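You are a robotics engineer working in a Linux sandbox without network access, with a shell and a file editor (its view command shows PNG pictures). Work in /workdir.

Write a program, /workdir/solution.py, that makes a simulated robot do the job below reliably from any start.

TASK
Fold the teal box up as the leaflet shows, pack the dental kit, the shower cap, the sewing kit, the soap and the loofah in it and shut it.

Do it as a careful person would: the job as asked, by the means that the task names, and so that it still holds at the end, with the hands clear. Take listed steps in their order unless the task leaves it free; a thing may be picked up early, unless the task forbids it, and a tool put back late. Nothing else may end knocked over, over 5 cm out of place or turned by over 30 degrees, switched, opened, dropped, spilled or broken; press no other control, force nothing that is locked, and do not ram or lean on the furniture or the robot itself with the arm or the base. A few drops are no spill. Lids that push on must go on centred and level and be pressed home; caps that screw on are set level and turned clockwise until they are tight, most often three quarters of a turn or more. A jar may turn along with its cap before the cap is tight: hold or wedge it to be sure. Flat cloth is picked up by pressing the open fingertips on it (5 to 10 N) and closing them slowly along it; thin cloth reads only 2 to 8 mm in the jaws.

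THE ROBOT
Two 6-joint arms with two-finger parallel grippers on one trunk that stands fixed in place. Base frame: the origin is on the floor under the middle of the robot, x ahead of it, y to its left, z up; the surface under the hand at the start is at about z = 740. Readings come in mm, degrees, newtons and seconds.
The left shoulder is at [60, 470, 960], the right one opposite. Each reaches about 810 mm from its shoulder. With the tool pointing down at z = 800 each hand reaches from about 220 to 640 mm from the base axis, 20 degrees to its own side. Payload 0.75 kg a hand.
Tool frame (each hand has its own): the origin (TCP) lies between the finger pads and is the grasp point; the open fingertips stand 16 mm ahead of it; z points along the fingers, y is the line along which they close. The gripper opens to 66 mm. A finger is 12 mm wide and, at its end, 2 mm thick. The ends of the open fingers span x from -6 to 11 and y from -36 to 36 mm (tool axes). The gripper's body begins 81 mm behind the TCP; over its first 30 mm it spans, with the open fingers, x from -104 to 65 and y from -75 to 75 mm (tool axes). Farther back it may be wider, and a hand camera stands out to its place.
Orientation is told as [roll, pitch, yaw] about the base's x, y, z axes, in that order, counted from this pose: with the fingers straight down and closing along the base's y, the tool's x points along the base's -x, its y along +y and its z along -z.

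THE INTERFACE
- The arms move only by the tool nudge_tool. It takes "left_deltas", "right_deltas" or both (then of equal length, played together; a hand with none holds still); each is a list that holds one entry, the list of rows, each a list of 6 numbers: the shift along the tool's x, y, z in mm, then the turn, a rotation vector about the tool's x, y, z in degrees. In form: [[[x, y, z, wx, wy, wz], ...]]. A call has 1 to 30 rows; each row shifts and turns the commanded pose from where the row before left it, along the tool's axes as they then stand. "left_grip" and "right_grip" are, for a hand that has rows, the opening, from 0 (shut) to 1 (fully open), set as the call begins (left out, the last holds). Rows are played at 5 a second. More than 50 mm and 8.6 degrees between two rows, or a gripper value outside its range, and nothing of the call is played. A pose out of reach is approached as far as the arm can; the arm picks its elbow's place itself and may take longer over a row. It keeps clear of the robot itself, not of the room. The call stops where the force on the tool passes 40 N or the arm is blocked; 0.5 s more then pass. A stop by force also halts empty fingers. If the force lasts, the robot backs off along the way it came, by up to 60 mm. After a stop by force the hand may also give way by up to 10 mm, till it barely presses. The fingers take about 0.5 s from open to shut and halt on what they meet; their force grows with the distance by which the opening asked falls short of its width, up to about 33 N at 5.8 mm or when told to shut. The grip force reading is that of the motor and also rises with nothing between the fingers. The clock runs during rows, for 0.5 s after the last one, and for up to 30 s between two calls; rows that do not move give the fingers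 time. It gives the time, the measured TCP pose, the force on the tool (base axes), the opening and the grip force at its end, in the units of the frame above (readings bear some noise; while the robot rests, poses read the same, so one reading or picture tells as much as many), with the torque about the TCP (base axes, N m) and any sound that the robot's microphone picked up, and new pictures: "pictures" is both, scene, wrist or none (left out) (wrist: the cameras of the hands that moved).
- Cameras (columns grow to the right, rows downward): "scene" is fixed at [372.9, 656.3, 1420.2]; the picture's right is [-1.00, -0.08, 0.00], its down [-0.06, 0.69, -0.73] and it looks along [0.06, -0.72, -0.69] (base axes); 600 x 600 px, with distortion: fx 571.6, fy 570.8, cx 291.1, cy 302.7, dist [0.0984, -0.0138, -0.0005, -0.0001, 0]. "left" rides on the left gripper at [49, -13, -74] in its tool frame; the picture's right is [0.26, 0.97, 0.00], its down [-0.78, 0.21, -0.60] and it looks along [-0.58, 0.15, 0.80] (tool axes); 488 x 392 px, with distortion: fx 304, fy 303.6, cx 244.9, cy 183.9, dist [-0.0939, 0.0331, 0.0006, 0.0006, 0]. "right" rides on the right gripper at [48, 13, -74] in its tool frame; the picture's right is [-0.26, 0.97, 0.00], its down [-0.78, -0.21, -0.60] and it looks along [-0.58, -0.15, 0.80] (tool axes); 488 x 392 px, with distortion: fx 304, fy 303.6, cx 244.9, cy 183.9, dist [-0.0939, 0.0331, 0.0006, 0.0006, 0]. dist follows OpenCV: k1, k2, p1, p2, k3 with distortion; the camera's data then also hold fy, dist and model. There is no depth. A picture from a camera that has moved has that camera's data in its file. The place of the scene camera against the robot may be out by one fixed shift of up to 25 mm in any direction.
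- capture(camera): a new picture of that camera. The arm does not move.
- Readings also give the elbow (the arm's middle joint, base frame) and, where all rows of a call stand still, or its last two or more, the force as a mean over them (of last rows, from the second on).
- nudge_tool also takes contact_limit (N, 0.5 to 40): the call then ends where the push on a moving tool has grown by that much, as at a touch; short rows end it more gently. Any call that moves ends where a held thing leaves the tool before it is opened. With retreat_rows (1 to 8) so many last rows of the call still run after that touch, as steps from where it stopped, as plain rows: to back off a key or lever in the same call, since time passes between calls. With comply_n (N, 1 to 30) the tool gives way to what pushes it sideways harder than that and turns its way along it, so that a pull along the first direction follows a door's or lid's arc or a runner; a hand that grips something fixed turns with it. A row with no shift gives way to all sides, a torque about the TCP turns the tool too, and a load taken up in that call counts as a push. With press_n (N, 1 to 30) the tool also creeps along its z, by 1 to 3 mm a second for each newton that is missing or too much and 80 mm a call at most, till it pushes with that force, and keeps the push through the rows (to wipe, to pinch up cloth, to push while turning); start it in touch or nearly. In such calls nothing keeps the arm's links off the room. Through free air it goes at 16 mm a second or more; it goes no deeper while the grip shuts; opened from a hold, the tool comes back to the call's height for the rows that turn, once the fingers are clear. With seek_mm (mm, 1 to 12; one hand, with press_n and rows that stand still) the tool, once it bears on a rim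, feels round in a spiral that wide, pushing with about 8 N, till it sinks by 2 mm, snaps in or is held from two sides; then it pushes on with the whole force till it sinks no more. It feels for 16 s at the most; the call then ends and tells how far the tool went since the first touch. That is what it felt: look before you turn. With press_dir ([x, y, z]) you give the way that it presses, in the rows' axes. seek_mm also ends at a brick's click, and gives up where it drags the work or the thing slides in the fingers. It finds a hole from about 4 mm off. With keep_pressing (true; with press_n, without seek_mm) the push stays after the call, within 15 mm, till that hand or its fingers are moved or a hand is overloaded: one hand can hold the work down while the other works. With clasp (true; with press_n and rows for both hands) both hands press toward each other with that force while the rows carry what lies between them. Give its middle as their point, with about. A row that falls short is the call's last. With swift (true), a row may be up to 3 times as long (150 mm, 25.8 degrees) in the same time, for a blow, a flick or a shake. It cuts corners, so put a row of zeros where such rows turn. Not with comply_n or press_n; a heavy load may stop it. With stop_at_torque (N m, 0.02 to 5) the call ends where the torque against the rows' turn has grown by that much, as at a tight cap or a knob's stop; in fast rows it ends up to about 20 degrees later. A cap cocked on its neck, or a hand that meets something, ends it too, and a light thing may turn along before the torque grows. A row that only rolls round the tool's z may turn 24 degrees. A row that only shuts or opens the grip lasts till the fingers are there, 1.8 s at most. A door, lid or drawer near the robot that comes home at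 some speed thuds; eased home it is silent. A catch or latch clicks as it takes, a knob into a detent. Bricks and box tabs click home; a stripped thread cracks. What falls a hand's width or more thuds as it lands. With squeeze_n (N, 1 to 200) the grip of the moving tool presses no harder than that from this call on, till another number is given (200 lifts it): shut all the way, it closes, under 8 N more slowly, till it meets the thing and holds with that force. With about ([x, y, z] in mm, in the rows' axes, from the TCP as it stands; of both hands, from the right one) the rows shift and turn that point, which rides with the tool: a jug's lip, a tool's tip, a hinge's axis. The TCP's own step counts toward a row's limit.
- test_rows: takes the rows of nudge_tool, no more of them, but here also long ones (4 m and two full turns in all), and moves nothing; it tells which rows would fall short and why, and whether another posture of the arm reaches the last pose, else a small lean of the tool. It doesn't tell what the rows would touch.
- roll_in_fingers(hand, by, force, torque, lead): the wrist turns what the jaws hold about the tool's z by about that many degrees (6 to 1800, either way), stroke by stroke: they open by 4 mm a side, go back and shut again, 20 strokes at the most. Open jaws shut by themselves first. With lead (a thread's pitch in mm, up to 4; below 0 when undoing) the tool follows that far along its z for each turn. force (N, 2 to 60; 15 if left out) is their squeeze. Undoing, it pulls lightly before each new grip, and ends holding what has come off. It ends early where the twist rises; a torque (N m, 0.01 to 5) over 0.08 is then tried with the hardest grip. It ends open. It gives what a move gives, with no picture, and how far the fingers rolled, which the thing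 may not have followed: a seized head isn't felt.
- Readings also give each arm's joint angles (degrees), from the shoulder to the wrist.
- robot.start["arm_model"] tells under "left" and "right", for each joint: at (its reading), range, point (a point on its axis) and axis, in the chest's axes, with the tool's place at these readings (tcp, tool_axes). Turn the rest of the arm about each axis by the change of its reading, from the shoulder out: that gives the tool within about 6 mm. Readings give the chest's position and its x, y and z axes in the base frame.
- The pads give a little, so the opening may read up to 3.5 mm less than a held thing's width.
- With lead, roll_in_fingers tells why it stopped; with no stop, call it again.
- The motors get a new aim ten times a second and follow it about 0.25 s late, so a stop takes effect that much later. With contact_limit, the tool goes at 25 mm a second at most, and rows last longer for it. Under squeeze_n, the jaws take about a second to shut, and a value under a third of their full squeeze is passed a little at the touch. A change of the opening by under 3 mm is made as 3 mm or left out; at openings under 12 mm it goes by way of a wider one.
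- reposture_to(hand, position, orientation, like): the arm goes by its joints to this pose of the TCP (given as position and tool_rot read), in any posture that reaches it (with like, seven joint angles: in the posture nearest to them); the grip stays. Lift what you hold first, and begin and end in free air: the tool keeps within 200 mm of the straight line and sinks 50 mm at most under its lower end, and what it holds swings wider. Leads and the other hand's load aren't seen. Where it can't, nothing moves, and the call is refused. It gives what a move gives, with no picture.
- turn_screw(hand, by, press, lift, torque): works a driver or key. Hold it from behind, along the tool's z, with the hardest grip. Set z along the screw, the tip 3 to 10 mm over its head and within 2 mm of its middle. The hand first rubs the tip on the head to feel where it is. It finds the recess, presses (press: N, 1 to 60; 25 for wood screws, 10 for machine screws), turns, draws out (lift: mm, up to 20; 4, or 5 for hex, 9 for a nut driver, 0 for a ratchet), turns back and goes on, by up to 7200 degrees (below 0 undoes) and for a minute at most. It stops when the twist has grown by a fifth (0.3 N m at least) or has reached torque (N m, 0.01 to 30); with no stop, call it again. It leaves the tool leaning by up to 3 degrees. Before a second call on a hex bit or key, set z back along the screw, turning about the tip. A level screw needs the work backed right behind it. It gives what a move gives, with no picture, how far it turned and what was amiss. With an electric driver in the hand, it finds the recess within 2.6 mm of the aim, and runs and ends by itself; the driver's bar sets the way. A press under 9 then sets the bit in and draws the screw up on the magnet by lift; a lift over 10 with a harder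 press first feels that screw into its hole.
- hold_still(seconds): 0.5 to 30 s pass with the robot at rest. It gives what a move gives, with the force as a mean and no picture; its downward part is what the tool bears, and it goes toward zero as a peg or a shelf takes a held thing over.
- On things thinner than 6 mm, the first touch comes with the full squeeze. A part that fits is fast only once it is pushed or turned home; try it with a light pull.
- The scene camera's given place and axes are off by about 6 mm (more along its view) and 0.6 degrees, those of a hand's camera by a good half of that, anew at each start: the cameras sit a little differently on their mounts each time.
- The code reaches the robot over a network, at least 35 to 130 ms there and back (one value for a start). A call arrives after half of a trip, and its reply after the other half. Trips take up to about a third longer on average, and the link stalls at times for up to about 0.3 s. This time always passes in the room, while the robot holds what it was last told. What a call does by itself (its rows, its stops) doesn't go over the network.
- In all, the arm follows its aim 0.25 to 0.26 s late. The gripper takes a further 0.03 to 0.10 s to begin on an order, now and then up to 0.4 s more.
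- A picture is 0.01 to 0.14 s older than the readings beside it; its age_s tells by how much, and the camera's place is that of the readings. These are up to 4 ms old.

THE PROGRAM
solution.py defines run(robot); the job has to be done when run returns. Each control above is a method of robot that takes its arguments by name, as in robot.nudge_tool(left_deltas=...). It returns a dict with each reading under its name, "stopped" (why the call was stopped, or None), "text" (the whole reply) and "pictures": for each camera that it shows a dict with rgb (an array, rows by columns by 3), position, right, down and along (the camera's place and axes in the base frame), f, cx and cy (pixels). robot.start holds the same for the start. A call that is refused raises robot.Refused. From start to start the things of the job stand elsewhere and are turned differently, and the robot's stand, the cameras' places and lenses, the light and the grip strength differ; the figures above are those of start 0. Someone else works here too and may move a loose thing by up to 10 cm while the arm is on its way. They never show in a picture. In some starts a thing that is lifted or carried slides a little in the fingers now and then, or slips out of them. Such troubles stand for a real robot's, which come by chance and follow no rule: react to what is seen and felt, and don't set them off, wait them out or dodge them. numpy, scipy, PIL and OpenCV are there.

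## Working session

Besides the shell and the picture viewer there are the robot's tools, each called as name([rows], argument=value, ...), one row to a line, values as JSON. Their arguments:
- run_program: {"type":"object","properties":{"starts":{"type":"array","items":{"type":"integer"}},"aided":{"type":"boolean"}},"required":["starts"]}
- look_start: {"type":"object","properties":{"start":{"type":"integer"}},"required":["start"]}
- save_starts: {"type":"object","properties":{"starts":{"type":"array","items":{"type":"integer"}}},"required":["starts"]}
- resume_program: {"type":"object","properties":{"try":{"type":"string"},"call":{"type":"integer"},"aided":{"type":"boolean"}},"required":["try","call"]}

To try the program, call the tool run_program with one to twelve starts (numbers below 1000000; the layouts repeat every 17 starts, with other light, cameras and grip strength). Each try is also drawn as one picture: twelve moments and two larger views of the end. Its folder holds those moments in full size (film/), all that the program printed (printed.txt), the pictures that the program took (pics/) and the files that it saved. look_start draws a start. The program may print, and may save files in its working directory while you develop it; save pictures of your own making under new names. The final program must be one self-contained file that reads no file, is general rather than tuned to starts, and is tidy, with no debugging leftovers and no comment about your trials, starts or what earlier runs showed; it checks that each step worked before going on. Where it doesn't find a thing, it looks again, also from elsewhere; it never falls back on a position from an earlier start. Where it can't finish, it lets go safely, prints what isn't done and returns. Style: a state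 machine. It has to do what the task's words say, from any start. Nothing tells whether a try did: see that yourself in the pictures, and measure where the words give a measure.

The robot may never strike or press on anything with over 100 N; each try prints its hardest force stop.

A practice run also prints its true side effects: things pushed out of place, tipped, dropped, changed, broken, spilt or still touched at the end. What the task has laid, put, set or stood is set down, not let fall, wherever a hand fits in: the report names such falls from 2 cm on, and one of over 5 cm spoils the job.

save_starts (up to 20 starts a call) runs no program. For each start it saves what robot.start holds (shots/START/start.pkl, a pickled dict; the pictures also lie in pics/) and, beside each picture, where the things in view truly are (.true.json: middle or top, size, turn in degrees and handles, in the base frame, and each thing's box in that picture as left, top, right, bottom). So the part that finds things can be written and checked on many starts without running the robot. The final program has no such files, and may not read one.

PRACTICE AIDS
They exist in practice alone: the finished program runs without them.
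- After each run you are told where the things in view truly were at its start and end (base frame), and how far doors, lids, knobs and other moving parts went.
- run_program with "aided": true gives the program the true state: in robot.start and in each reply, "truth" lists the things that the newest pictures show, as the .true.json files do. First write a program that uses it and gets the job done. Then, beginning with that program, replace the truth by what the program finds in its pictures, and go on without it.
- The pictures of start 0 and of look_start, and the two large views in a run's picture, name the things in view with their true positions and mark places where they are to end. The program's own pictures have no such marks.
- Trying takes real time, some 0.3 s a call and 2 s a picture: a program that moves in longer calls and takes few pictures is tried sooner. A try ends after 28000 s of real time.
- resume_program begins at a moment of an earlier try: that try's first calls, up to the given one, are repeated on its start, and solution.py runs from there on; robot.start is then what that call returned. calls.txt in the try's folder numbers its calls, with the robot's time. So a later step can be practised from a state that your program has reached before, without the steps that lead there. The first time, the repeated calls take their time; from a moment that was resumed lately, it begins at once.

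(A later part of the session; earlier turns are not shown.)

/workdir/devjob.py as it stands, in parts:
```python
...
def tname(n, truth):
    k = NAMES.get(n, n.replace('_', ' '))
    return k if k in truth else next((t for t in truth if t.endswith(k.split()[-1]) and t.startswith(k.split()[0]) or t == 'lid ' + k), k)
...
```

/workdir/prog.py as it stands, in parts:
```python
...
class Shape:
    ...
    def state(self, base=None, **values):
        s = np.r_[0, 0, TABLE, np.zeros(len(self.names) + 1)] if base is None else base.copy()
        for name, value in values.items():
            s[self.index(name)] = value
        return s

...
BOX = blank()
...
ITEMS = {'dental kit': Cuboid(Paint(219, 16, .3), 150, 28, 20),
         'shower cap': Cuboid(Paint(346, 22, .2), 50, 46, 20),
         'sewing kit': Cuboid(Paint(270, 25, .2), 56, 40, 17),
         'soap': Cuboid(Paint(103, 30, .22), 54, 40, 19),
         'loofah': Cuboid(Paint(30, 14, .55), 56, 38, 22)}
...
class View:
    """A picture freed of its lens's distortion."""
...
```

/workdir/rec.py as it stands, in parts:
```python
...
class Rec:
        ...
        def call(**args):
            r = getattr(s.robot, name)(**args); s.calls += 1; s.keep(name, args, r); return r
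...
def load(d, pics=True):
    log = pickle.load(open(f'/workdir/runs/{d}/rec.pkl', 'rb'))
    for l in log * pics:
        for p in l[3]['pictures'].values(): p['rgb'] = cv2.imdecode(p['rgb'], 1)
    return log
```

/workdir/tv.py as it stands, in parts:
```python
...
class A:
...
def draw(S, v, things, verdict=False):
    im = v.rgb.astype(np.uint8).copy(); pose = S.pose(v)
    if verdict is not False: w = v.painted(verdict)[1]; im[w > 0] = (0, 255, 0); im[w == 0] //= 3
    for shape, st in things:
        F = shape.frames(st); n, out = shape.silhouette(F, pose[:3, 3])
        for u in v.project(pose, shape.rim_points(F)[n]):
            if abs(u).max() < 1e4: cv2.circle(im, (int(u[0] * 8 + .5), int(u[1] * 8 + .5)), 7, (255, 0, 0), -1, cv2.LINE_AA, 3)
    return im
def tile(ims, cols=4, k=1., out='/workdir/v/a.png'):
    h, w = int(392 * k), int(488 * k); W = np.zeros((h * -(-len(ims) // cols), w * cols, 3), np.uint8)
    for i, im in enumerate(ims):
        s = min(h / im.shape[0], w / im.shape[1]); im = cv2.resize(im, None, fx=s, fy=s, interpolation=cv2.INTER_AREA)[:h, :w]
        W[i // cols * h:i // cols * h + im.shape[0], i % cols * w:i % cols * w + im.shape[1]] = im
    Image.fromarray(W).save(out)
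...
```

```bash
cd /workdir && cat src/p8_job.py
```

```text
# ------------------------------------------------------------------ the job

CARD_SQUEEZE, ITEM_SQUEEZE = 200, 10
GRIPPED = {'pinched': 8, 'gripped': 14}
SWERVES = sorted(range(-45, 46, 5), key=abs)
TRIES = 5


class Job:
    """A state machine: each state does one thing, checks it and returns the next state."""

    def __init__(self, robot):
        self.hands, self.sight = Hands(robot), Sight()
        self.room = self.box = self.board = self.board_home = None
        self.items, self.done, self.tries = {}, set(), {}
        self.step = self.plan = None
        self.state = self.survey

    def run(self):
        while self.state:
            try:
                self.state = self.state()
            except Failed as trouble:
                self.state = self.recover(trouble)

    def attempt(self, what, most=TRIES):
        self.tries[what] = self.tries.get(what, 0) + 1
        if self.tries[what] > most:
            raise Hopeless(what + ' keeps failing')

    # -------------------------------------------------------------- knowing what is where

    def item_blocks(self, but=None):
        return [block for name, item in self.items.items() if name != but for block in item.shape.blocks(item.state)]

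    def blocks(self, but=None):
        """All that a travelling hand has to keep clear of."""
        return self.room.leaflet + BOARD.blocks(self.board) + BOX.blocks(self.box) + self.item_blocks(but)

    def furnish(self, leaflet):
        """Takes the table to be at least as large as the patch on which the things stand."""
        feet = apply(stand(leaflet), np.c_[span(210, -96, 96), np.zeros(4)])
        self.room = Room(np.r_[BOX.rim_points(BOX.frames(self.box)), BOARD.rim_points(BOARD.frames(self.board)), feet])
        self.room.leaflet = leaflet_blocks(stand(leaflet), 10)
        self.refresh_room()

    def refresh_room(self):
        loose = [block for item in self.items.values() if item.state[2] < TABLE + 1 for block in item.shape.blocks(item.state)]
        self.room.board = [(stand(self.board) @ shift(z=15), np.array([90., 120, 15]))] + loose

    def floor_at(self, point):
        """The height of what a thing at this point lies on."""
        for shape, state in ((BOARD, self.board), (BOX, self.box)):
            if (abs(apply(inv(stand(state)), point)[:2]) < shape.outlines[0].max(0)).all():
                return TABLE + shape.thick
        return TABLE

    def tour(self, target, blocks, been, distances=(330, 420)):
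        """Pictures of a point from hand poses unlike those in been."""
        goals = {}
        for h in HANDS[::-1]:
            poses = self.hands.outlooks(h, target, distances)
            poses = poses[self.hands.room(h, poses, blocks, goals.get(OTHER[h])) > 35]
            if len(poses):
                q = ik(h, poses) * [1, 1, 1, 1, 1, .5]
                novelty = np.min([norm(q - p) for p in been[h]], 0) if been.setdefault(h, []) else 0
                k = np.argmax(novelty - 2 * self.hands.effort(h, poses))
                goals[h] = poses[k]
                been[h].append(q[k])
            else:
                goals[h] = self.hands.rest(h, blocks)
        self.hands.travel(goals, blocks, dict.fromkeys(goals, OPEN))
        return self.hands.capture(*goals)

    def watch_box(self, views, rivals=()):
        """Follows the box into these views; rivals are other shapes that it may have taken."""
        def likeliest(*places):
            states = [np.r_[place[:4], form[4:]] for form in (self.box, *rivals) for place in places]
            return states[np.argmax(self.sight.agreement(BOX, views, states) + 15 * (np.arange(len(states)) < len(places)))]

        state = likeliest(self.box)
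        for _ in range(1 + bool(rivals)):
            state = likeliest(self.sight.follow(BOX, views, state, 130, 30)[0], state)
        bent = {name: 8 for name in BOX.names[1:] if abs(state[BOX.index(name)]) > 5 and not (name == 'back' and state[4])}
        if 'back' in bent:
            bent.setdefault('lid', 3)
        modes = BOX.modes(x=3, y=3, yaw=1, **bent) + [sum(BOX.modes(tilt=5, back=5))] * bool(state[4])
        moved = self.box
        self.box = self.sight.fit(BOX, views, state, modes, (12, 8, 5, 3, 3))[0]
        return norm((self.box - moved)[[0, 1, 3]] * [1, 1, 3])

    def watch_item(self, name, views, radius):
        """Follows an item into these views; tells whether it was seen."""
        shape, state = self.items[name]
        for radius in (radius, 10):
            state, _, points = self.sight.follow(shape, views, state, radius, 90)
            state[2] = self.floor_at(state[:3])
        if points >= 14:
            self.items[name] = Item(shape, state)
        return points >= 14

    def watch_board(self, views, radius):
        state, _, points = self.sight.follow(BOARD, views, self.board, radius, 30)
        carried = stand(state) @ inv(stand(self.board))
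        for name, (shape, s) in self.items.items():
            if s[2] > TABLE + 7:
                self.items[name] = Item(shape, np.r_[apply(carried, s[:3]), s[3] + state[3] - self.board[3], 0])
        self.board = state
        self.refresh_room()
        return points >= 25

    # -------------------------------------------------------------- states

    def survey(self):
        """Finds leaflet, blank, board and items, and calibrates arms and cameras on the blank's outline."""
        self.attempt('the survey', 3)
        hands, sight = self.hands, self.sight
        views = hands.capture(*HANDS, 'scene') if self.tries['the survey'] > 1 else hands.views
        leaflet = sight.find_leaflet(views, np.array([650, 50, TABLE, -90]), 560, 90)[0]
        box = sight.find(BOX, views, BOX.state(x=380, y=50), 330, 180, 22)[0]
        blocks = leaflet_blocks(stand(leaflet), 40) + [(shift(z=TABLE), np.array([2000, 2000, 50]))]
        been = {}
        for y in (0, -200, 50, -330, -100):
            views = views + self.tour(apply(stand(box), (0, y, 0)), blocks, been, (260, 340, 420))
        views = [v for v in views if v.camera != 'scene'] + hands.capture('scene')
        box = sight.find(BOX, views, box, 130, 30, 14)[0]
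        box, _, points = sight.fit(BOX, views, box, BOX.modes(x=30, y=30, yaw=5), (40, 30, 20, 14, 10, 7, 5, 3, 3), True)
        if points < 300:
            raise Failed('the blank is not clearly seen')
        for h, arm in hands.arm.items():
            arm.offsets = sight.errors[h][6:]
            arm.aim, arm.last = arm.pose(), arm.q
        leaflet = sight.find_leaflet(views, leaflet, 45, 10)[0]
        self.box, self.board = box, sight.find(BOARD, views, BOARD.state(x=450, y=-50), 450, 90, 18)[0]
        views += self.tour(self.board[:3], blocks, been)
        self.board = sight.follow(BOARD, views, self.board, 40, 20)[0]
        self.items = {name: Item(shape, shape.state(self.board, z=TABLE + BOARD.thick)) for name, shape in ITEMS.items()}
        unseen = [name for name in ITEMS if not self.watch_item(name, views, 220)]
        if unseen:
            raise Failed('not found: ' + ', '.join(unseen))
        self.furnish(leaflet)
        return self.choose

    def choose(self):
        """Decides what comes next."""
        stages = [[name for name in stage if name not in self.done] for stage in STAGES]
        self.queue = [stage for stage in stages if stage] + [['shut']]
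        if len(self.queue) > 1:
            return self.prepare
        if self.box[4]:
            return self.move_box
        if self.board_home is not None:
            return self.put_board_back
        if any(name not in self.done for name in ITEMS):
            return self.pack
        return self.finish if 'shut' in self.done else self.prepare

    def prepare(self):
        """Looks for a fold of the present stage that can be made where the box lies."""
        for name in self.queue[0]:
            self.step = Step(name, self.box)
            self.plan = abs(self.step.before[4] - self.box[4]) < 15 and self.room.suits(self.step, stand(self.box))
            if self.plan:
                return self.fold
        return self.move_box

    def move_box(self):
        """Takes the box to a place where the next folds can be made."""
        self.attempt('moving the box for ' + self.queue[0][0], 6)
        steps, state = [], self.box
        for name in sum(self.queue, [])[:4]:
            steps.append(Step(name, state))
            state = steps[-1].after
        tilt = steps[0].before[4]
        steps = list(itertools.takewhile(lambda step: bool(step.before[4]) == bool(tilt), steps))
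        walled = bool(wall_grips(self.box))
        if steps[0].name == 'shut' and self.board_home is not None:
            self.room.board += BOARD.blocks(self.board_home)
        goals = self.room.prospects(steps, self.box, walled)
        self.refresh_room()
        for goal in goals[:25]:
            if walled:
                way = self.room.carry(self.box, goal, tilt)
            else:
                way = next(self.room.ways(self.box, goal), None)
                spots = apply(stand(self.box), grid(range(-60, 61, 30), range(-60, 61, 30), [3]))
                way = way is not None and self.room.slide(spots, (way - way[0]) * [1, 1, 0], self.room.board, True)
            if way:
                self.pinch_along(*way) if walled else self.slide_along(*way, 14, 5)
                self.box = BOX.state(self.box, x=goal[0], y=goal[1], yaw=goal[2], tilt=tilt, lid=0 if tilt else self.box[BOX.index('lid')])
                self.watch_box(self.tour(apply(stand(self.box), (0, 130 * bool(tilt), 0)), self.blocks(), {}) + self.hands.capture('scene'))
                return self.choose
        if self.board_home is None:
            return self.make_room
        raise Hopeless('no place for the fold ' + steps[0].name)

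    def make_room(self):
        """Pushes the board away from the box, in a way that can be undone."""
        self.watch_board(self.tour(self.board[:3], self.blocks(), {}), 120)
        away = self.board[:2] - self.box[:2]
        for distance, turn in itertools.product((120, 100, 80), SWERVES):
            heading = atand(away[1], away[0]) + turn
            there = shift(distance * cosd(heading), distance * sind(heading))
            goal = np.r_[apply(there, self.board[:3]), self.board[3:]]
            if (self.room.shove(self.board, heading, distance, self.item_blocks() + BOX.blocks(self.box))
                    and self.room.shove(goal, heading + 180, distance, [(there @ M, half) for M, half in self.item_blocks()])):
                self.board_home = self.board.copy()
                self.push_board(goal[:2], 20)
                return self.choose
        raise Hopeless('no room can be made')

    def put_board_back(self):
        self.watch_board(self.tour(self.board[:3], self.blocks(), {}), 120)
        self.push_board(self.board_home[:2], 15)
        if norm(self.board[:2] - self.board_home[:2]) > 40:
            print('The board is not back in its place.')
        self.board_home = None
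        return self.choose

    def push_board(self, goal, tolerance):
        """Pushes the board as near to a goal as it can be brought."""
        for _ in range(4):
            x, y = goal - self.board[:2]
            blocks = self.item_blocks() + BOX.blocks(self.box)
            ways = (self.room.shove(self.board, atand(y, x) + turn, np.hypot(x, y) * cosd(turn), blocks) for turn in SWERVES)
            way = np.hypot(x, y) > tolerance and next(filter(None, ways), None)
            if not way:
                return
            self.slide_along(*way, 3, 3)
            self.watch_board(self.tour(np.r_[goal, TABLE], self.blocks(), {}), 140)

    def fold(self):
        """Makes the planned fold, with the other hand holding the box down."""
        step, plan, hands = self.step, self.plan, self.hands
        self.attempt('getting to ' + step.name, 3 * TRIES)
        worker, holder = plan.hand, OTHER[plan.hand]
        goals = {worker: stand(self.box) @ poses_of(plan.stroke)[0]}
        if step.press:
            goals[holder] = stand(self.box) @ shift(z=30) @ plan.hold
        self.approach(goals, {worker: plan.stroke.moves[0].grip, holder: 0}, stand(self.box) @ poses_of(plan.stroke))
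        if self.watch_box(hands.capture(*goals, 'scene')) > 12:
            return self.prepare
        self.attempt('the fold ' + step.name)
        if step.press:
            hands.go(holder, stand(self.box) @ shift(z=8) @ plan.hold, stand(self.box) @ plan.hold, mm=8)
            hands.stay(holder, 3, load=(0, 0, -step.press, *MID))
        place = stand(self.sight.fit(BOX, hands.capture(worker), self.box, BOX.modes(x=2, y=2, yaw=.6), (10, 6, 4, 3))[0])
        clicks, after = hands.clicks, step.after
        try:
            reached = self.perform(worker, plan.stroke, place, step.press)
            if reached:
                after = BOX.state(after, **{step.name: at_rest(reached)})
        except Failed as trouble:
            print(step.name + ':', trouble)
            self.withdraw(worker)
            after = step.before
        if step.press:
            self.let_go(holder)
        self.box = np.r_[self.box[:4], after[4:]]
        target = apply(stand(self.box), plan.stroke.frame[:3, 3])
        self.watch_box(self.tour(target, self.blocks(), {}) + hands.capture('scene'), [step.after, step.before] + step.failures)
        if step.achieved(self.box) and (step.name != 'tabs' or hands.clicks or self.tries['the fold tabs'] > 2):
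            self.done.add(step.name)
        elif step.name == 'tabs':
            self.done.discard('inner')
        return self.choose

    def pack(self):
        """Takes one item to the box, or to a place on the table from which that can be done."""
        name = next(name for name in ITEMS if name not in self.done)
        self.attempt('packing the ' + name, 8)
        self.seek(name)
        item = self.items[name]
        if in_box(item, self.box):
            self.done.add(name)
            return self.choose
        blocks = BOX.blocks(self.box, ['base']) + self.item_blocks(name)
        way = transfer(self.room, item, blocks, *berths(item, self.box, self.item_blocks(name)), self.stopovers(name))
        if not way:
            raise Hopeless('no way to pack the ' + name)
        hand, arm = way.hand, self.hands.arm[way.hand]
        wide = min(OPEN, way.width + PICK_PLAY)
        self.approach({hand: shift(z=60) @ stand(item.state) @ way.grip}, {hand: wide}, (way.goal @ way.grip)[None])
        if not self.watch_item(name, self.hands.capture(hand), 120) or norm((self.items[name].state - item.state)[[0, 1, 3]]) > 10:
            return self.pack
        pose = stand(self.items[name].state) @ way.grip
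        self.hands.go(hand, shift(z=28) @ pose, mm=9)
        arm.trim()
        self.hands.go(hand, pose, mm=8)
        if arm.error()[2] > 6:
            raise Failed('a finger stands on the ' + name)
        self.hands.stay(hand, 6, grip=0, squeeze_n=ITEM_SQUEEZE)
        if abs(arm.width - way.width + 2) > 7:
            raise Failed('the ' + name + ' is not between the jaws')
        arm.opening = way.width
        self.hands.cargo[hand] = np.c_[apply(inv(way.grip), outline_points(item.shape)[::2]), np.full(len(outline_points(item.shape)[::2]), 10)]
        self.hands.go(hand, shift(z=45) @ pose, mm=12)
        pose = way.goal @ way.grip
        self.hands.travel({hand: shift(z=70) @ pose}, self.blocks(name))
        self.hands.go(hand, shift(z=28) @ pose, mm=9)
        arm.trim()
        self.hands.go(hand, shift(z=-1) @ pose, mm=6)
        self.items[name] = Item(item.shape, np.r_[way.goal[:3, 3], atand(way.goal[1, 0], way.goal[0, 0]), 0])
        self.hands.stay(hand, 3, grip=way.width + PUT_PLAY)
        self.hands.cargo[hand] = np.zeros((0, 4))
        self.hands.go(hand, shift(z=20) @ pose, shift(z=75) @ pose, mm=15)
        return self.pack

    def seek(self, name):
        """Looks for an item where it was last, then from other places and ever farther round."""
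        been = {}
        for radius in (120, 200, 400, 600):
            last = self.items[name].state[:3]
            target = last if radius < 300 else (last + self.box[:3]) / 2
            views = self.tour(target, self.blocks(), been) + self.hands.capture('scene')
            self.watch_box(views)
            if self.watch_item(name, views, radius):
                return self.refresh_room()
        raise Hopeless('the ' + name + ' is not to be seen')

    def stopovers(self, name):
        """Free places for an item on the table."""
        places = places_of(grid(range(240, 600, 35), range(-400, 500, 35), range(0, 180, 30)))
        points = apply(places, outline_points(self.items[name].shape))
        return places[(gap((points, 0), self.blocks(name) + [DECK]) > 25) & (self.room.inside(points).min(1) > 5)]

    def finish(self):
        self.hands.travel({h: self.hands.rest(h, self.blocks()) for h in HANDS}, self.blocks())
        print('The box is folded, packed and shut.')

    def recover(self, trouble):
        """Gets the hands clear after a failure, and looks again."""
        print('Trouble:', trouble)
        self.tries['recovering'] = self.tries.get('recovering', 0) + 1
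        for hand in sorted(HANDS, key=lambda h: -self.hands.arm[h].pose()[2, 3]):
            self.withdraw(hand)
        if isinstance(trouble, Hopeless) or self.tries['recovering'] > 20:
            print('Not done:', ', '.join(name for name in sum(STAGES, []) + list(ITEMS) + ['shut'] if name not in self.done))
            return None
        return self.review if self.room else self.survey

    def review(self):
        self.watch_box(self.tour(self.box[:3], self.blocks(), {}) + self.hands.capture('scene'))
        return self.choose

    # -------------------------------------------------------------- handiwork

    def approach(self, goals, grips, work):
        """Takes hands to their goals; a hand without one gets out of the way of the other's work."""
        for hand, other in OTHER.items():
            if other not in goals:
                poses = np.r_[work, [goals[hand]]]
                if apart(arm_balls(hand, poses), arm_balls(other, self.hands.arm[other].aim)).min() < 90:
                    goals = {**goals, other: self.hands.rest(other, self.blocks())}
        self.hands.travel(goals, self.blocks(), {h: grips[h] for h in grips if h in goals})

    def perform(self, hand, stroke, place, press):
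        """Plays a stroke while the other hand presses and pushes back; gives the angle that it gauged."""
        hands, other = self.hands, OTHER[hand]
        arm, frame, flip = hands.arm[hand], place @ stroke.frame, rot('z', stroke.flip)
        hold, goal, bias, reached = hands.arm[other].aim, arm.aim, arm.bias.copy(), None
        share = .45 if slippery(hold) else .8
        for m in stroke.moves:
            force, point = frame[:3, :3] @ m.force, apply(flip, m.point)
            goals = [frame @ M @ flip for M in m.poses] or [goal]
            goal = goals[-1]
            for _ in range(3):
                path = [arm.aim]
                for M in goals:
                    path += line(path[-1], M, m.mm, 8 if m.mm > 20 else 4, m.rows)
                paths, loads = {hand: path[1:]}, {hand: (*force, *point)}
                if press:
                    paths[other], loads[other] = [hold] * len(paths[hand]), (*-share * force[:2], -press, *MID)
                try:
                    hands.move(paths, loads, {hand: m.grip}, squeeze_n=CARD_SQUEEZE if m.grip == 0 else None)
                    break
                except Blocked as stop:
                    if 'left the tool' in str(stop):
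                        goals = [goal]
                    elif m.force[2] < -8:
                        break
                    else:
                        raise
            u, _, w = apply(inv(frame) @ arm.pose(), point)
            off = (apply(arm.pose(), point) - apply(goal, point)) @ frame[:3, :3]
            if m.duty == 'feel':
                if abs(off[2]) > 6:
                    raise Failed('the table is not where it should be')
                frame = frame @ shift(z=off[2])
            elif m.duty == 'aim':
                arm.trim()
                bias = arm.bias.copy()
            elif m.duty == 'edge' and off[0] < -4:
                raise Failed('the finger has missed the edge')
            elif m.duty == 'stay low':
                arm.bias[2] -= max(0, off[2] - .5)
            elif m.duty == 'rise':
                arm.bias = bias
            elif m.duty in GRIPPED and not .8 < arm.width < GRIPPED[m.duty]:
                raise Failed('the card is not between the jaws')
            elif m.duty == 'gauge':
                reached = atand(w - 1.5, u) % 360 + 2
            elif m.duty == 'release':
                self.let_go(other)
                press = 0
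        return reached

    def let_go(self, hand):
        """Lifts a hand that presses on something."""
        arm = self.hands.arm[hand]
        if apply(arm.aim, MID)[2] < TABLE + WALL_TOP + 15:
            self.hands.stay(hand, 2, load=NO_LOAD)
            self.hands.go(hand, shift(z=8) @ arm.aim, shift(z=65) @ arm.aim, mm=20)

    def withdraw(self, hand):
        """Opens a hand a little and lifts it clear, whatever it was doing."""
        arm = self.hands.arm[hand]
        try:
            self.hands.go(hand, arm.pose(), least=3, load=NO_LOAD, grip=min(OPEN, arm.width + 14))
            self.hands.cargo[hand] = np.zeros((0, 4))
            rise = np.clip(TABLE + 130 - arm.aim[2, 3], 20, 110)
            ways = grid((0, -.4, .4), (0, -.4, .4), (1, .6))[:, None] * np.linspace(0, rise, 6)[1:, None]
            paths = shift(*np.moveaxis(ways, -1, 0)) @ arm.aim
            room = self.hands.room(hand, paths, [], self.hands.arm[OTHER[hand]].pose(), 0).min(1)
            self.hands.go(hand, paths[np.argmax(np.minimum(room, 4)), -1], mm=15)
            self.hands.settle(hand)
        except Blocked as stop:
            print('The', hand, 'hand is held up:', stop)

    def pinch_along(self, hand, path):
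        """Pinches a wall of the box at the first pose, takes it along the others and lets go."""
        hands = self.hands
        self.approach({hand: path[0] @ shift(z=-55)}, {hand: 36}, path)
        before = stand(self.box)
        if self.watch_box(hands.capture(hand, 'scene')) > 12:
            raise Failed('the box has moved')
        hands.go(hand, stand(self.box) @ inv(before) @ path[0], mm=12)
        hands.stay(hand, 3, grip=0, squeeze_n=CARD_SQUEEZE)
        if not .8 < hands.arm[hand].width < 12:
            raise Failed('the wall is not between the jaws')
        hands.go(hand, *shift(z=2) @ path[1:], path[-1], mm=20, deg=5)
        hands.stay(hand, 2, grip=30)
        hands.go(hand, path[-1] @ shift(z=-60))

    def slide_along(self, hand, path, press, push):
        """Sets the shut fingers down at the first pose, and takes them along the others with these forces."""
        hands, arm = self.hands, self.hands.arm[hand]
        way = (path[-1] - path[0])[:3, 3] / norm((path[-1] - path[0])[:3, 3])
        self.approach({hand: shift(z=55) @ path[0]}, {hand: 0}, path)
        hands.go(hand, shift(z=30) @ path[0], mm=9)
        arm.trim()
        hands.go(hand, path[0], mm=7)
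        hands.stay(hand, 3, load=(0, 0, -press, *MID))
        if arm.error()[2] > 5:
            raise Failed('the fingers stand on something')
        hands.go(hand, path[1], mm=6, load=(*push * way[:2], -press, *MID))
        hands.go(hand, *path[1:], mm=10)
        arm.bias = np.zeros(3)
        hands.go(hand, arm.pose(), least=3, load=(0, 0, -press, *MID))
        self.let_go(hand)


def run(robot):
    Job(robot).run()
```

```bash
cd /workdir && cat devjob.py && cat ov.py flow.sh brief.sh calls.sh st.sh && cat solution.py && ls runs | tail -20
```

```text
"""Development wrapper round the job: logs truth against estimates, saves and resumes."""
import sys, time, pickle, json, os, traceback
import prog, rec
from prog import *
CFG = json.load(open('/workdir/cfg.json'))
NAMES = {'front': 'front wall', 'top': 'wall top', 'inner': 'inner wall', 'back': 'back wall', 'right': 'right side', 'left': 'left side'}
def short(n): return ''.join(w[0] for w in n.split('_')) if '_' in n else n[:2] if n != 'left' and n != 'right' else n[0].upper()
def tname(n, truth):
    k = NAMES.get(n, n.replace('_', ' '))
    return k if k in truth else next((t for t in truth if t.endswith(k.split()[-1]) and t.startswith(k.split()[0]) or t == 'lid ' + k), k)
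class Stop(Exception): pass
class Dev(Job):
    def __init__(s, r):
        s.r = r; s.troubles = 0
        if r.start.get('time', 1) > 0:
            d = min((pickle.load(open('/workdir/runs/%s.pkl' % f, 'rb')) for f in CFG['resume']), key=lambda d: sum(norm(np.subtract(t['centre'], d['truth'].get(n, t)['centre'])) for n, t in r.now.items() if 'centre' in t)); r.calls = d.pop('calls'); r.truth = d.pop('truth'); s.__dict__.update(d)
            s.hands.robot = r; s.state = getattr(s, CFG.get('state', 'choose')); s.tries = {}
            s.items = {n: Item(ITEMS[n], st) for n, st in s.items.items()}
            exec(CFG.get('patch', ''))
        else: super().__init__(r)
        move = s.hands.move
        def logged(paths, loads={}, grips={}, **o):
            try: return move(paths, loads, grips, **o)
            except Blocked as b: print('      STOP', b); raise
            finally: s.show(paths)
        s.hands.move = logged
    def angles(s, now=True):
        T = s.r.now if now else s.r.truth
        return ' '.join('%s=%.0f' % (short(n), T[tname(n, T)]['now']) for n in BOX.names[1:] if abs(T.get(tname(n, T), {}).get('now', 0)) > 1.5)
    def show(s, paths):
        F = stand(s.box) if s.box is not None else np.eye(4); out = []
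        if getattr(s, 'frame', None) is not None: F = F @ s.frame
        for h in paths:
            a = s.hands.arm[h]; R = s.hands.readings
            out.append('%s%s e%s F%s g%.0f' % (h[0].upper(), np.round(apply(inv(F) @ a.pose(), MID)).astype(int), np.round(a.error() @ F[:3, :3]).astype(int), np.round(np.array(R[h + '_wrist_force']) @ F[:3, :3]).astype(int), a.width))
        b = s.r.now.get('teal box'); heard = [l for l in s.hands.readings['text'].split('\n') if 'heard' in l]
        print('     ', s.r.calls, ' '.join(' '.join(out).split()).replace('[ ', '['), b and '%d,%d,%d/%d/%d' % (*b['centre'], b['yaw'], b['tilt']), s.angles(), *heard)
    def watch_box(s, views, rivals=()):
        d = super().watch_box(views, rivals); b = s.r.truth.get('teal box'); T = s.r.truth
        if b: print('   see', s.r.calls, 'box', s.box[[0, 1, 3, 4]], 'err', s.box[:2] - b['centre'][:2], '%.1f' % wrap(s.box[3] - b['yaw']), 'tilt', b['tilt'], 'moved %.0f' % d,
                    ' '.join('%s=%.0f/%.0f' % (short(n), s.box[BOX.index(n)], t) for n in BOX.names[1:] for t in [T.get(tname(n, T), {}).get('now', 0)] if max(abs(t), abs(s.box[BOX.index(n)])) > 2.5))
        return d
    def watch_item(s, name, views, radius):
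        ok = super().watch_item(name, views, radius); t = s.r.truth.get(name); st = s.items[name].state
        print('   see', s.r.calls, name, ok, st[:4], t and ('err', st[:2] - t['centre'][:2], round((st[3] - t['yaw'] + 90) % 180 - 90, 1), t['centre'][2], t['tilt']))
        return ok
    def watch_board(s, views, radius):
        ok = super().watch_board(views, radius); t = s.r.truth.get('sundries board')
        print('   see', s.r.calls, 'board', ok, s.board[:4], t and ('err', s.board[:2] - t['centre'][:2], round((s.board[3] - t['yaw'] + 90) % 180 - 90, 1)))
        return ok
    def perform(s, hand, stroke, place, press):
        s.frame = stroke.frame
        try: return super().perform(hand, stroke, place, press)
        finally: s.frame = None
    def save(s):
        d = {k: v for k, v in s.__dict__.items() if k not in ('r', 'state', 'step', 'plan', 'troubles')}
        h = s.hands; keep = h.robot, h.__dict__.pop('move'), h.views, h.readings; h.robot, h.views, h.readings = None, [], dict(h.readings, pictures={})
        d.update(calls=s.r.calls, truth=s.r.truth, items={n: i.state for n, i in s.items.items()})
        pickle.dump(d, open('job%d.pkl' % s.r.calls, 'wb')); h.robot, h.move, h.views, h.readings = keep
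    def run(s):
        t0 = time.time()
        while s.state:
            n = s.state.__name__
            if n in ('choose', 'pack'): s.save()
            if n not in ('choose', 'prepare'):
                p = s.plan if n == 'fold' else None
                print('==', s.r.calls, 't%.0f' % s.hands.readings['time'], 'real%.0f' % (time.time() - t0), n, *((s.step.name, p.hand, 'margin %.0f' % p.margin) if p else ()))
            if set(CFG.get('until', ['never'])) <= s.done or time.time() - t0 > CFG.get('real', 1e9): break
            try: s.state = s.state()
            except Failed as trouble:
                s.troubles += 1; s.state = s.recover(trouble)
            if s.troubles > CFG.get('troubles', 99) or max(v for k, v in [*s.tries.items(), ('fold', 0)] if 'fold' in k) > CFG.get('folds', 99): break
        print('== end', s.r.calls, 't%.0f' % s.hands.readings['time'], 'real%.0f' % (time.time() - t0), sorted(s.done))
def run(robot):
    r = rec.Rec(robot); out = sys.stdout; sys.stdout = open('out.txt', 'w', buffering=1)
    try: Dev(r).run()
    except Exception: traceback.print_exc(file=sys.stdout)
    finally: r.dump(); sys.stdout = out
"""ov.py run call... : the pictures of these calls with the outline of the job saved next after them"""
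import sys, glob, re, rec, devjob
from tv import *
def job_after(d, c):
    ns = sorted(int(re.findall(r'job(\d+)', f)[0]) for f in glob.glob(f'/workdir/runs/{d}/job*.pkl'))
    return pickle.load(open(f'/workdir/runs/{d}/job{next((n for n in ns if n >= c), ns[-1])}.pkl', 'rb'))
def views_at(L, c):
    r = next(l[3] for l in L[c::-1] if 'left_position' in l[3])
    return [View(k, dict(p, rgb=cv2.imdecode(p['rgb'], 1)), None if k == 'scene' else A(k, r)) for k, p in L[c][3]['pictures'].items()]
def true_box(L, c, like):
    T = {}
    for l in L[:c + 1]: T.update({t['name'].replace('teal box ', ''): t for t in l[3].get('truth') or []})
    return BOX.state(like, **{n: T.get(devjob.tname(n, T), {}).get('now', 0) for n in BOX.names[1:]}), T
if __name__ == '__main__':
    d = sys.argv[1]; L = rec.load(d, False); ims = []
    for c in map(int, sys.argv[2:]):
        J = job_after(d, c)
        ims += [draw(J['sight'], v, [(BOX, J['box'])] + [(ITEMS[n], s) for n, s in J['items'].items()]) for v in views_at(L, c)]
    tile(ims, min(3, len(ims)), 1.3 if len(ims) < 4 else 1.1)
#!/bin/bash
# flow.sh NNN : one paragraph for each start of a run
for d in /workdir/runs/$1*; do echo "## $(basename $d)"; grep -v -E '^      [0-9]|^   see|^      STOP' $d/out.txt | sed -E 's/^== ([0-9]+) t[0-9]+ real[0-9]+ (fold )?/\1:/; s/ (left|right) margin /(\1 /; s/\((l|r)[a-z]+ ([0-9]+)/(\1\2)/; s/ \(the readings are.*//; s/; the commanded pose.*//; s/the force on the tool passed its limit at/F/; s/right_/r/g; s/left_/l/g; s/front_ear/fe/g; s/back_ear/be/g; s/move_box/mv/; s/^Not done.*/GAVE UP/' | cut -c1-160 | tr '\n' ' '; echo; done
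#!/bin/bash
# brief.sh run : states, troubles and the last sighting of each state
grep -v '^      [0-9]' /workdir/runs/$1/out.txt | sed -e 's/np.float64//g; s/array//g; s/  */ /g' | awk '/^ see [0-9]+ box/{last=$0; next} {if(last!="")print last; last=""; print} END{if(last!="")print last}' | cut -c1-${2:-200}
#!/bin/bash
# calls.sh run from to [drop-regex]: the moves between two call numbers
awk -v a=$2 -v b=$3 '/^      [0-9]/{n=$1} n>=a && n<=b' /workdir/runs/$1/out.txt | sed -E -e 's/  */ /g' -e "s/ (${4:-zzz})=[-0-9/]+//g" | cut -c1-220
#!/bin/bash
# st.sh run a b [drop]: worker's moves only
./calls.sh $1 $2 $3 "${4:-R|L|rbe|lbe}" | sed -E 's/(g[0-9]+) [LR]\[[^g]*g0/\1/; s/ [0-9]+,[-0-9]+,74[0-2]\/[-0-9]+\/0//; s/ \(the readings.*//' | cut -c1-170
import os, sys
os.environ['OMP_NUM_THREADS'] = os.environ['OPENBLAS_NUM_THREADS'] = '1'
sys.path.insert(0, '/workdir')
from devjob import run
059_start16
059_start2
059_start9
060_start0
060_start12
060_start2
060_start7
061_start0
061_start2
061_start4
061_start7
062_start2
062_start4
062_start7
063_start0
063_start2
063_start4
063_start7
064_start2
065_start2
```

```bash
cd /workdir && cat rec.py && cat tv.py && head -20 runs/065_start2/out.txt | cut -c1-250; grep -n -A8 '^== 262' runs/063_start2/out.txt | cut -c1-250; ls runs/065_start2 runs/063_start2
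```

```text
"""Development wrapper: records replies, logs truth, saves and resumes the job."""
import sys, pickle, time, cv2, numpy as np, traceback
np.set_printoptions(precision=1, suppress=True, linewidth=220)
class Rec:
    def __init__(s, robot):
        s.robot, s.start, s.Refused, s.log, s.truth, s.calls, s.t0 = robot, robot.start, robot.Refused, [], {}, 0, time.time()
        s.keep('start', {}, robot.start)
    def keep(s, name, args, r):
        s.now = {t['name'].replace('teal box ', ''): t for t in r.get('truth') or []}; s.truth.update(s.now)
        pics = {c: dict(p, rgb=cv2.imencode('.png', p['rgb'])[1]) for c, p in (r.get('pictures') or {}).items()}
        s.log.append((s.calls, name, args, dict(r, pictures=pics), time.time() - s.t0))
    def __getattr__(s, name):
        def call(**args):
            r = getattr(s.robot, name)(**args); s.calls += 1; s.keep(name, args, r); return r
        return call
    def dump(s): pickle.dump(s.log, open('rec.pkl', 'wb'))
def load(d, pics=True):
    log = pickle.load(open(f'/workdir/runs/{d}/rec.pkl', 'rb'))
    for l in log * pics:
        for p in l[3]['pictures'].values(): p['rgb'] = cv2.imdecode(p['rgb'], 1)
    return log
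from prog import *
import pickle, time
from PIL import Image
np.set_printoptions(precision=1, suppress=True, linewidth=200)
class A:
    def __init__(s, h, r):
        s.reported = rigid(r[h + '_position'], Rotation.from_euler('xyz', r[h + '_tool_rot'], degrees=True).as_matrix()) @ DOWN; s.q = ik(h, s.reported)
def start_views(n):
    r = pickle.load(open(f'/workdir/shots/{n}/start.pkl', 'rb'))
    return [View(c, p, None if c == 'scene' else A(c, r)) for c, p in r['pictures'].items()]
def draw(S, v, things, verdict=False):
    im = v.rgb.astype(np.uint8).copy(); pose = S.pose(v)
    if verdict is not False: w = v.painted(verdict)[1]; im[w > 0] = (0, 255, 0); im[w == 0] //= 3
    for shape, st in things:
        F = shape.frames(st); n, out = shape.silhouette(F, pose[:3, 3])
        for u in v.project(pose, shape.rim_points(F)[n]):
            if abs(u).max() < 1e4: cv2.circle(im, (int(u[0] * 8 + .5), int(u[1] * 8 + .5)), 7, (255, 0, 0), -1, cv2.LINE_AA, 3)
    return im
def tile(ims, cols=4, k=1., out='/workdir/v/a.png'):
    h, w = int(392 * k), int(488 * k); W = np.zeros((h * -(-len(ims) // cols), w * cols, 3), np.uint8)
    for i, im in enumerate(ims):
        s = min(h / im.shape[0], w / im.shape[1]); im = cv2.resize(im, None, fx=s, fy=s, interpolation=cv2.INTER_AREA)[:h, :w]
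        W[i // cols * h:i // cols * h + im.shape[0], i % cols * w:i % cols * w + im.shape[1]] = im
    Image.fromarray(W).save(out)
if __name__ == '__main__':
    from world import BOX as BX, LEAF
    ims = []
    for n in range(17):
        V = start_views(n); S = Sight(); t = time.time()
        l, sc = S.find_leaflet(V, np.array([650, 50, TABLE, -90.]), 560, 90); t1 = time.time()
        b, sb = S.find(BOX, V, BOX.state(x=380, y=50), 330, 180, 22)
        print(n, l[[0, 1, 3]] - LEAF[n], round(sc, 2), '%.1fs' % (t1 - t), b[[0, 1, 3]] - BX[n], round(sb, 2), '%.1fs' % (time.time() - t1))
        ims.append(draw(S, [v for v in V if v.camera == 'scene'][0], [(BOX, b)], BOX.paint))
    tile(ims, 6, .65)
== 262 t442 real3 fold inner right margin 28
      263 L[-5 171 33] e[-5 1 0] F[4 -6 -4] g0 R[0 -159 114] e[-2 -1 0] F[2 0 4] g66 367,70,742/19/0 fr=42 to=9 in=58 rfe=89 rbe=89 lfe=90 lbe=90
   see 266 box [379.1  53.6  18.9   0. ] err [ 12.1 -16.4] -0.1 tilt 0 moved 17 fr=56/42 to=56/9 in=-1/58 R=87/87 rfe=88/90 rbe=91/89 L=81/90 lfe=89/90 lbe=95/90
== 266 t448 real12 fold inner right margin 28
      267 L[-24 172 33] e[-4 2 0] F[-2 5 1] g0 R[-22 -158 114] e[-2 0 0] F[-7 -2 0] g66 367,70,742/19/0 fr=42 to=9 in=58 rfe=89 rbe=89 lfe=90 lbe=90
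   see 270 box [378.3  55.   18.9   0. ] err [ 11.3 -15. ] -0.1 tilt 0 moved 2 fr=54/42 to=57/9 in=-1/58 R=86/87 rfe=88/90 rbe=91/89 L=81/90 lfe=89/90 lbe=95/90
      271 L[-25 173 3] e[-5 2 0] F[0 -2 3] g0 367,70,742/19/0 fr=42 to=9 in=58 rfe=89 rbe=89 lfe=90 lbe=90
      272 L[-25 173 3] e[-5 3 0] F[1 -2 19] g0 367,70,742/19/0 fr=42 to=9 in=58 rfe=89 rbe=89 lfe=90 lbe=90
      274 R[72 -2 114] e[0 -2 -1] F[4 -7 1] g66 L[-259 -5 3] e[-3 -5 0] F[3 1 19] g0 367,70,742/19/0 fr=42 to=9 in=58 rfe=89 rbe=89 lfe=90 lbe=90
      275 R[71 -2 69] e[-1 -1 0] F[-1 2 4] g66 L[-259 -5 3] e[-3 -5 0] F[3 1 19] g0 367,70,742/19/0 fr=42 to=9 in=58 rfe=89 rbe=89 lfe=90 lbe=90
      276 R[-6 -1 60] e[0 0 1] F[5 -9 2] g66 L[-259 -5 3] e[-3 -5 0] F[-2 0 19] g0 367,70,742/19/0 fr=72 to=12 in=80 rfe=90 rbe=90 lfe=90 lbe=90
      277 R[-8 -1 50] e[1 0 -1] F[5 -8 4] g66 L[-259 -5 3] e[-3 -5 0] F[0 0 21] g0 367,70,742/19/0 fr=72 to=13 in=93 rfe=90 rbe=90 lfe=90 lbe=90
      278 R[-12 -1 46] e[4 -1 -2] F[5 -8 2] g54 L[-259 -5 3] e[-3 -5 0] F[0 0 20] g0 367,70,742/19/0 fr=71 to=15 in=100 rfe=90 rbe=90 lfe=90 lbe=90
      279 R[-25 -2 43] e[-5 -1 1] F[7 -8 5] g42 L[-259 -5 2] e[-3 -5 -1] F[-5 -1 28] g0 367,70,742/19/0 fr=79 to=15 in=102 rfe=99 rbe=99 lfe=90 lbe=90
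      280 R[-30 -7 25] e[-12 -6 1] F[7 -8 4] g38 L[-259 -5 2] e[-3 -5 -1] F[-4 2 26] g0 367,70,742/19/0 fr=86 to=18 in=120 rfe=89 rbe=89 L=90 lfe=90 lbe=90
      281 R[-31 -11 5] e[-15 -10 -1] F[-5 0 3] g39 L[-259 -5 2] e[-2 -5 -1] F[-4 -1 24] g0 367,69,742/19/0 fr=86 to=15 in=121 rfe=89 rbe=89 L=90 lfe=89 lbe=90
      282 R[-29 -12 4] e[-19 -12 -2] F[-18 14 -5] g36 L[-258 -5 3] e[-1 -5 0] F[2 -1 18] g0 367,68,743/19/1 fr=87 to=12 in=126 ba=-5 li=4 rfe=89 rbe=89 L=90 lfe=89 lbe=90
      283 R[-27 -15 2] e[-23 -14 -4] F[-20 13 -6] g34 L[-256 -6 3] e[0 -7 0] F[5 0 17] g0 365,65,743/19/1 fr=88 to=11 in=129 ba=-5 li=4 rfe=90 rbe=90 L=90 lfe=90 lbe=90
      284 R[-27 -15 2] e[-23 -15 -4] F[-20 15 -8] g34 L[-256 -7 3] e[1 -7 0] F[6 -1 16] g0 365,65,743/19/1 fr=88 to=11 in=129 ba=-5 li=4 rfe=90 rbe=90 L=90 lfe=90 lbe=90
      285 R[-28 -17 1] e[-24 -16 -5] F[-19 14 -9] g35 L[-255 -7 3] e[1 -7 0] F[5 -1 17] g0 364,64,744/18/2 fr=88 to=11 in=129 ba=-8 li=6 rfe=90 rbe=90 L=90 lfe=90 lbe=90
212:== 262 t442 real637 fold inner right margin 28
213-      263 L[-4 172 32] e[-4 2 -1] F[1 -2 2] g0 R[-1 -158 124] e[-1 0 -1] F[-8 -5 1] g66 367,70,742/19/0 fr=42 to=9 in=58 rfe=89 rbe=89 lfe=90 lbe=90
214-   see 266 box [373.1  67.7  18.7   0. ] err [ 6.1 -2.3] -0.3 tilt 0 moved 2 fr=52/42 to=46/9 in=-1/58 R=86/87 rfe=87/90 rbe=91/89 L=80/90 lfe=89/90 lbe=94/90
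215-      267 L[-4 173 4] e[-4 2 1] F[1 0 2] g0 367,70,742/19/0 fr=42 to=9 in=58 rfe=89 rbe=89 lfe=90 lbe=90
216-      268 L[-4 173 2] e[-4 3 -1] F[2 -3 20] g0 367,70,742/19/0 fr=42 to=9 in=58 rfe=89 rbe=89 lfe=90 lbe=90
217-      270 R[72 -2 121] e[0 -2 -4] F[-6 11 -2] g66 L[-260 -4 2] e[-3 -4 -1] F[3 1 19] g0 367,70,742/19/0 fr=42 to=9 in=58 rfe=89 rbe=89 lfe=90 lbe=90
218-      271 R[72 -1 79] e[0 -1 -1] F[0 2 3] g66 L[-260 -4 2] e[-3 -4 -1] F[3 3 20] g0 367,70,742/19/0 fr=42 to=9 in=58 rfe=90 rbe=89 lfe=90 lbe=90
219-      272 R[28 -2 81] e[0 -2 0] F[7 -9 1] g66 L[-259 -4 2] e[-3 -4 -1] F[2 2 21] g0 367,70,742/19/0 fr=63 to=10 in=68 rfe=90 rbe=89 lfe=90 lbe=90
220-      273 R[8 -2 70] e[0 -2 -2] F[9 -9 2] g66 L[-259 -4 2] e[-3 -4 -1] F[-1 1 23] g0 367,70,742/19/0 fr=74 to=11 in=78 rfe=90 rbe=89 lfe=90 lbe=90
runs/063_start2:
calls.txt
film
film.png
job109.pkl
job133.pkl
job158.pkl
job170.pkl
job194.pkl
job21.pkl
job219.pkl
job231.pkl
job262.pkl
job294.pkl
job324.pkl
job52.pkl
job67.pkl
job79.pkl
out.txt
pics
printed.txt
rec.pkl
solution.py

runs/065_start2:
calls.txt
film
film.png
job262.pkl
job296.pkl
out.txt
pics
printed.txt
rec.pkl
solution.py
```

```bash
cd /workdir && cat > ov.py <<'EOF'
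"""ov.py run call... : the pictures of these calls with the outline of the job saved next after them (or before, with -b)"""
import sys, glob, re, rec, devjob
from tv import *
def job_near(d, c, before=False):
    ns = sorted(int(re.findall(r'job(\d+)', f)[0]) for f in glob.glob(f'/workdir/runs/{d}/job*.pkl'))
    n = next((n for n in ns[::-1] if n <= c), ns[0]) if before else next((n for n in ns if n >= c), ns[-1])
    return pickle.load(open(f'/workdir/runs/{d}/job{n}.pkl', 'rb'))
job_after = job_near
def at(L, c):
    return max(i for i, l in enumerate(L) if l[0] <= c)
def views_at(L, c):
    c = at(L, c)
    r = next(l[3] for l in L[c::-1] if 'left_position' in l[3])
    return [View(k, dict(p, rgb=cv2.imdecode(p['rgb'], 1)), None if k == 'scene' else A(k, r)) for k, p in L[c][3]['pictures'].items()]
def true_box(L, c, like):
    T = {}
    for l in L[:at(L, c) + 1]: T.update({t['name'].replace('teal box ', ''): t for t in l[3].get('truth') or []})
    return BOX.state(like, **{n: T.get(devjob.tname(n, T), {}).get('now', 0) for n in BOX.names[1:]}), T
if __name__ == '__main__':
    before = '-b' in sys.argv; args = [a for a in sys.argv[1:] if a != '-b']
    d = args[0]; L = rec.load(d, False); ims = []
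    for c in map(int, args[1:]):
        J = job_near(d, c, before)
        ims += [draw(J['sight'], v, [(BOX, J['box'])] + [(ITEMS[n], s) for n, s in J['items'].items()]) for v in views_at(L, c)]
    tile(ims, min(3, len(ims)), 1.3 if len(ims) < 4 else 1.1)
EOF
python3 ov.py -b 065_start2 264 265 266
```

```text
(no output)
```

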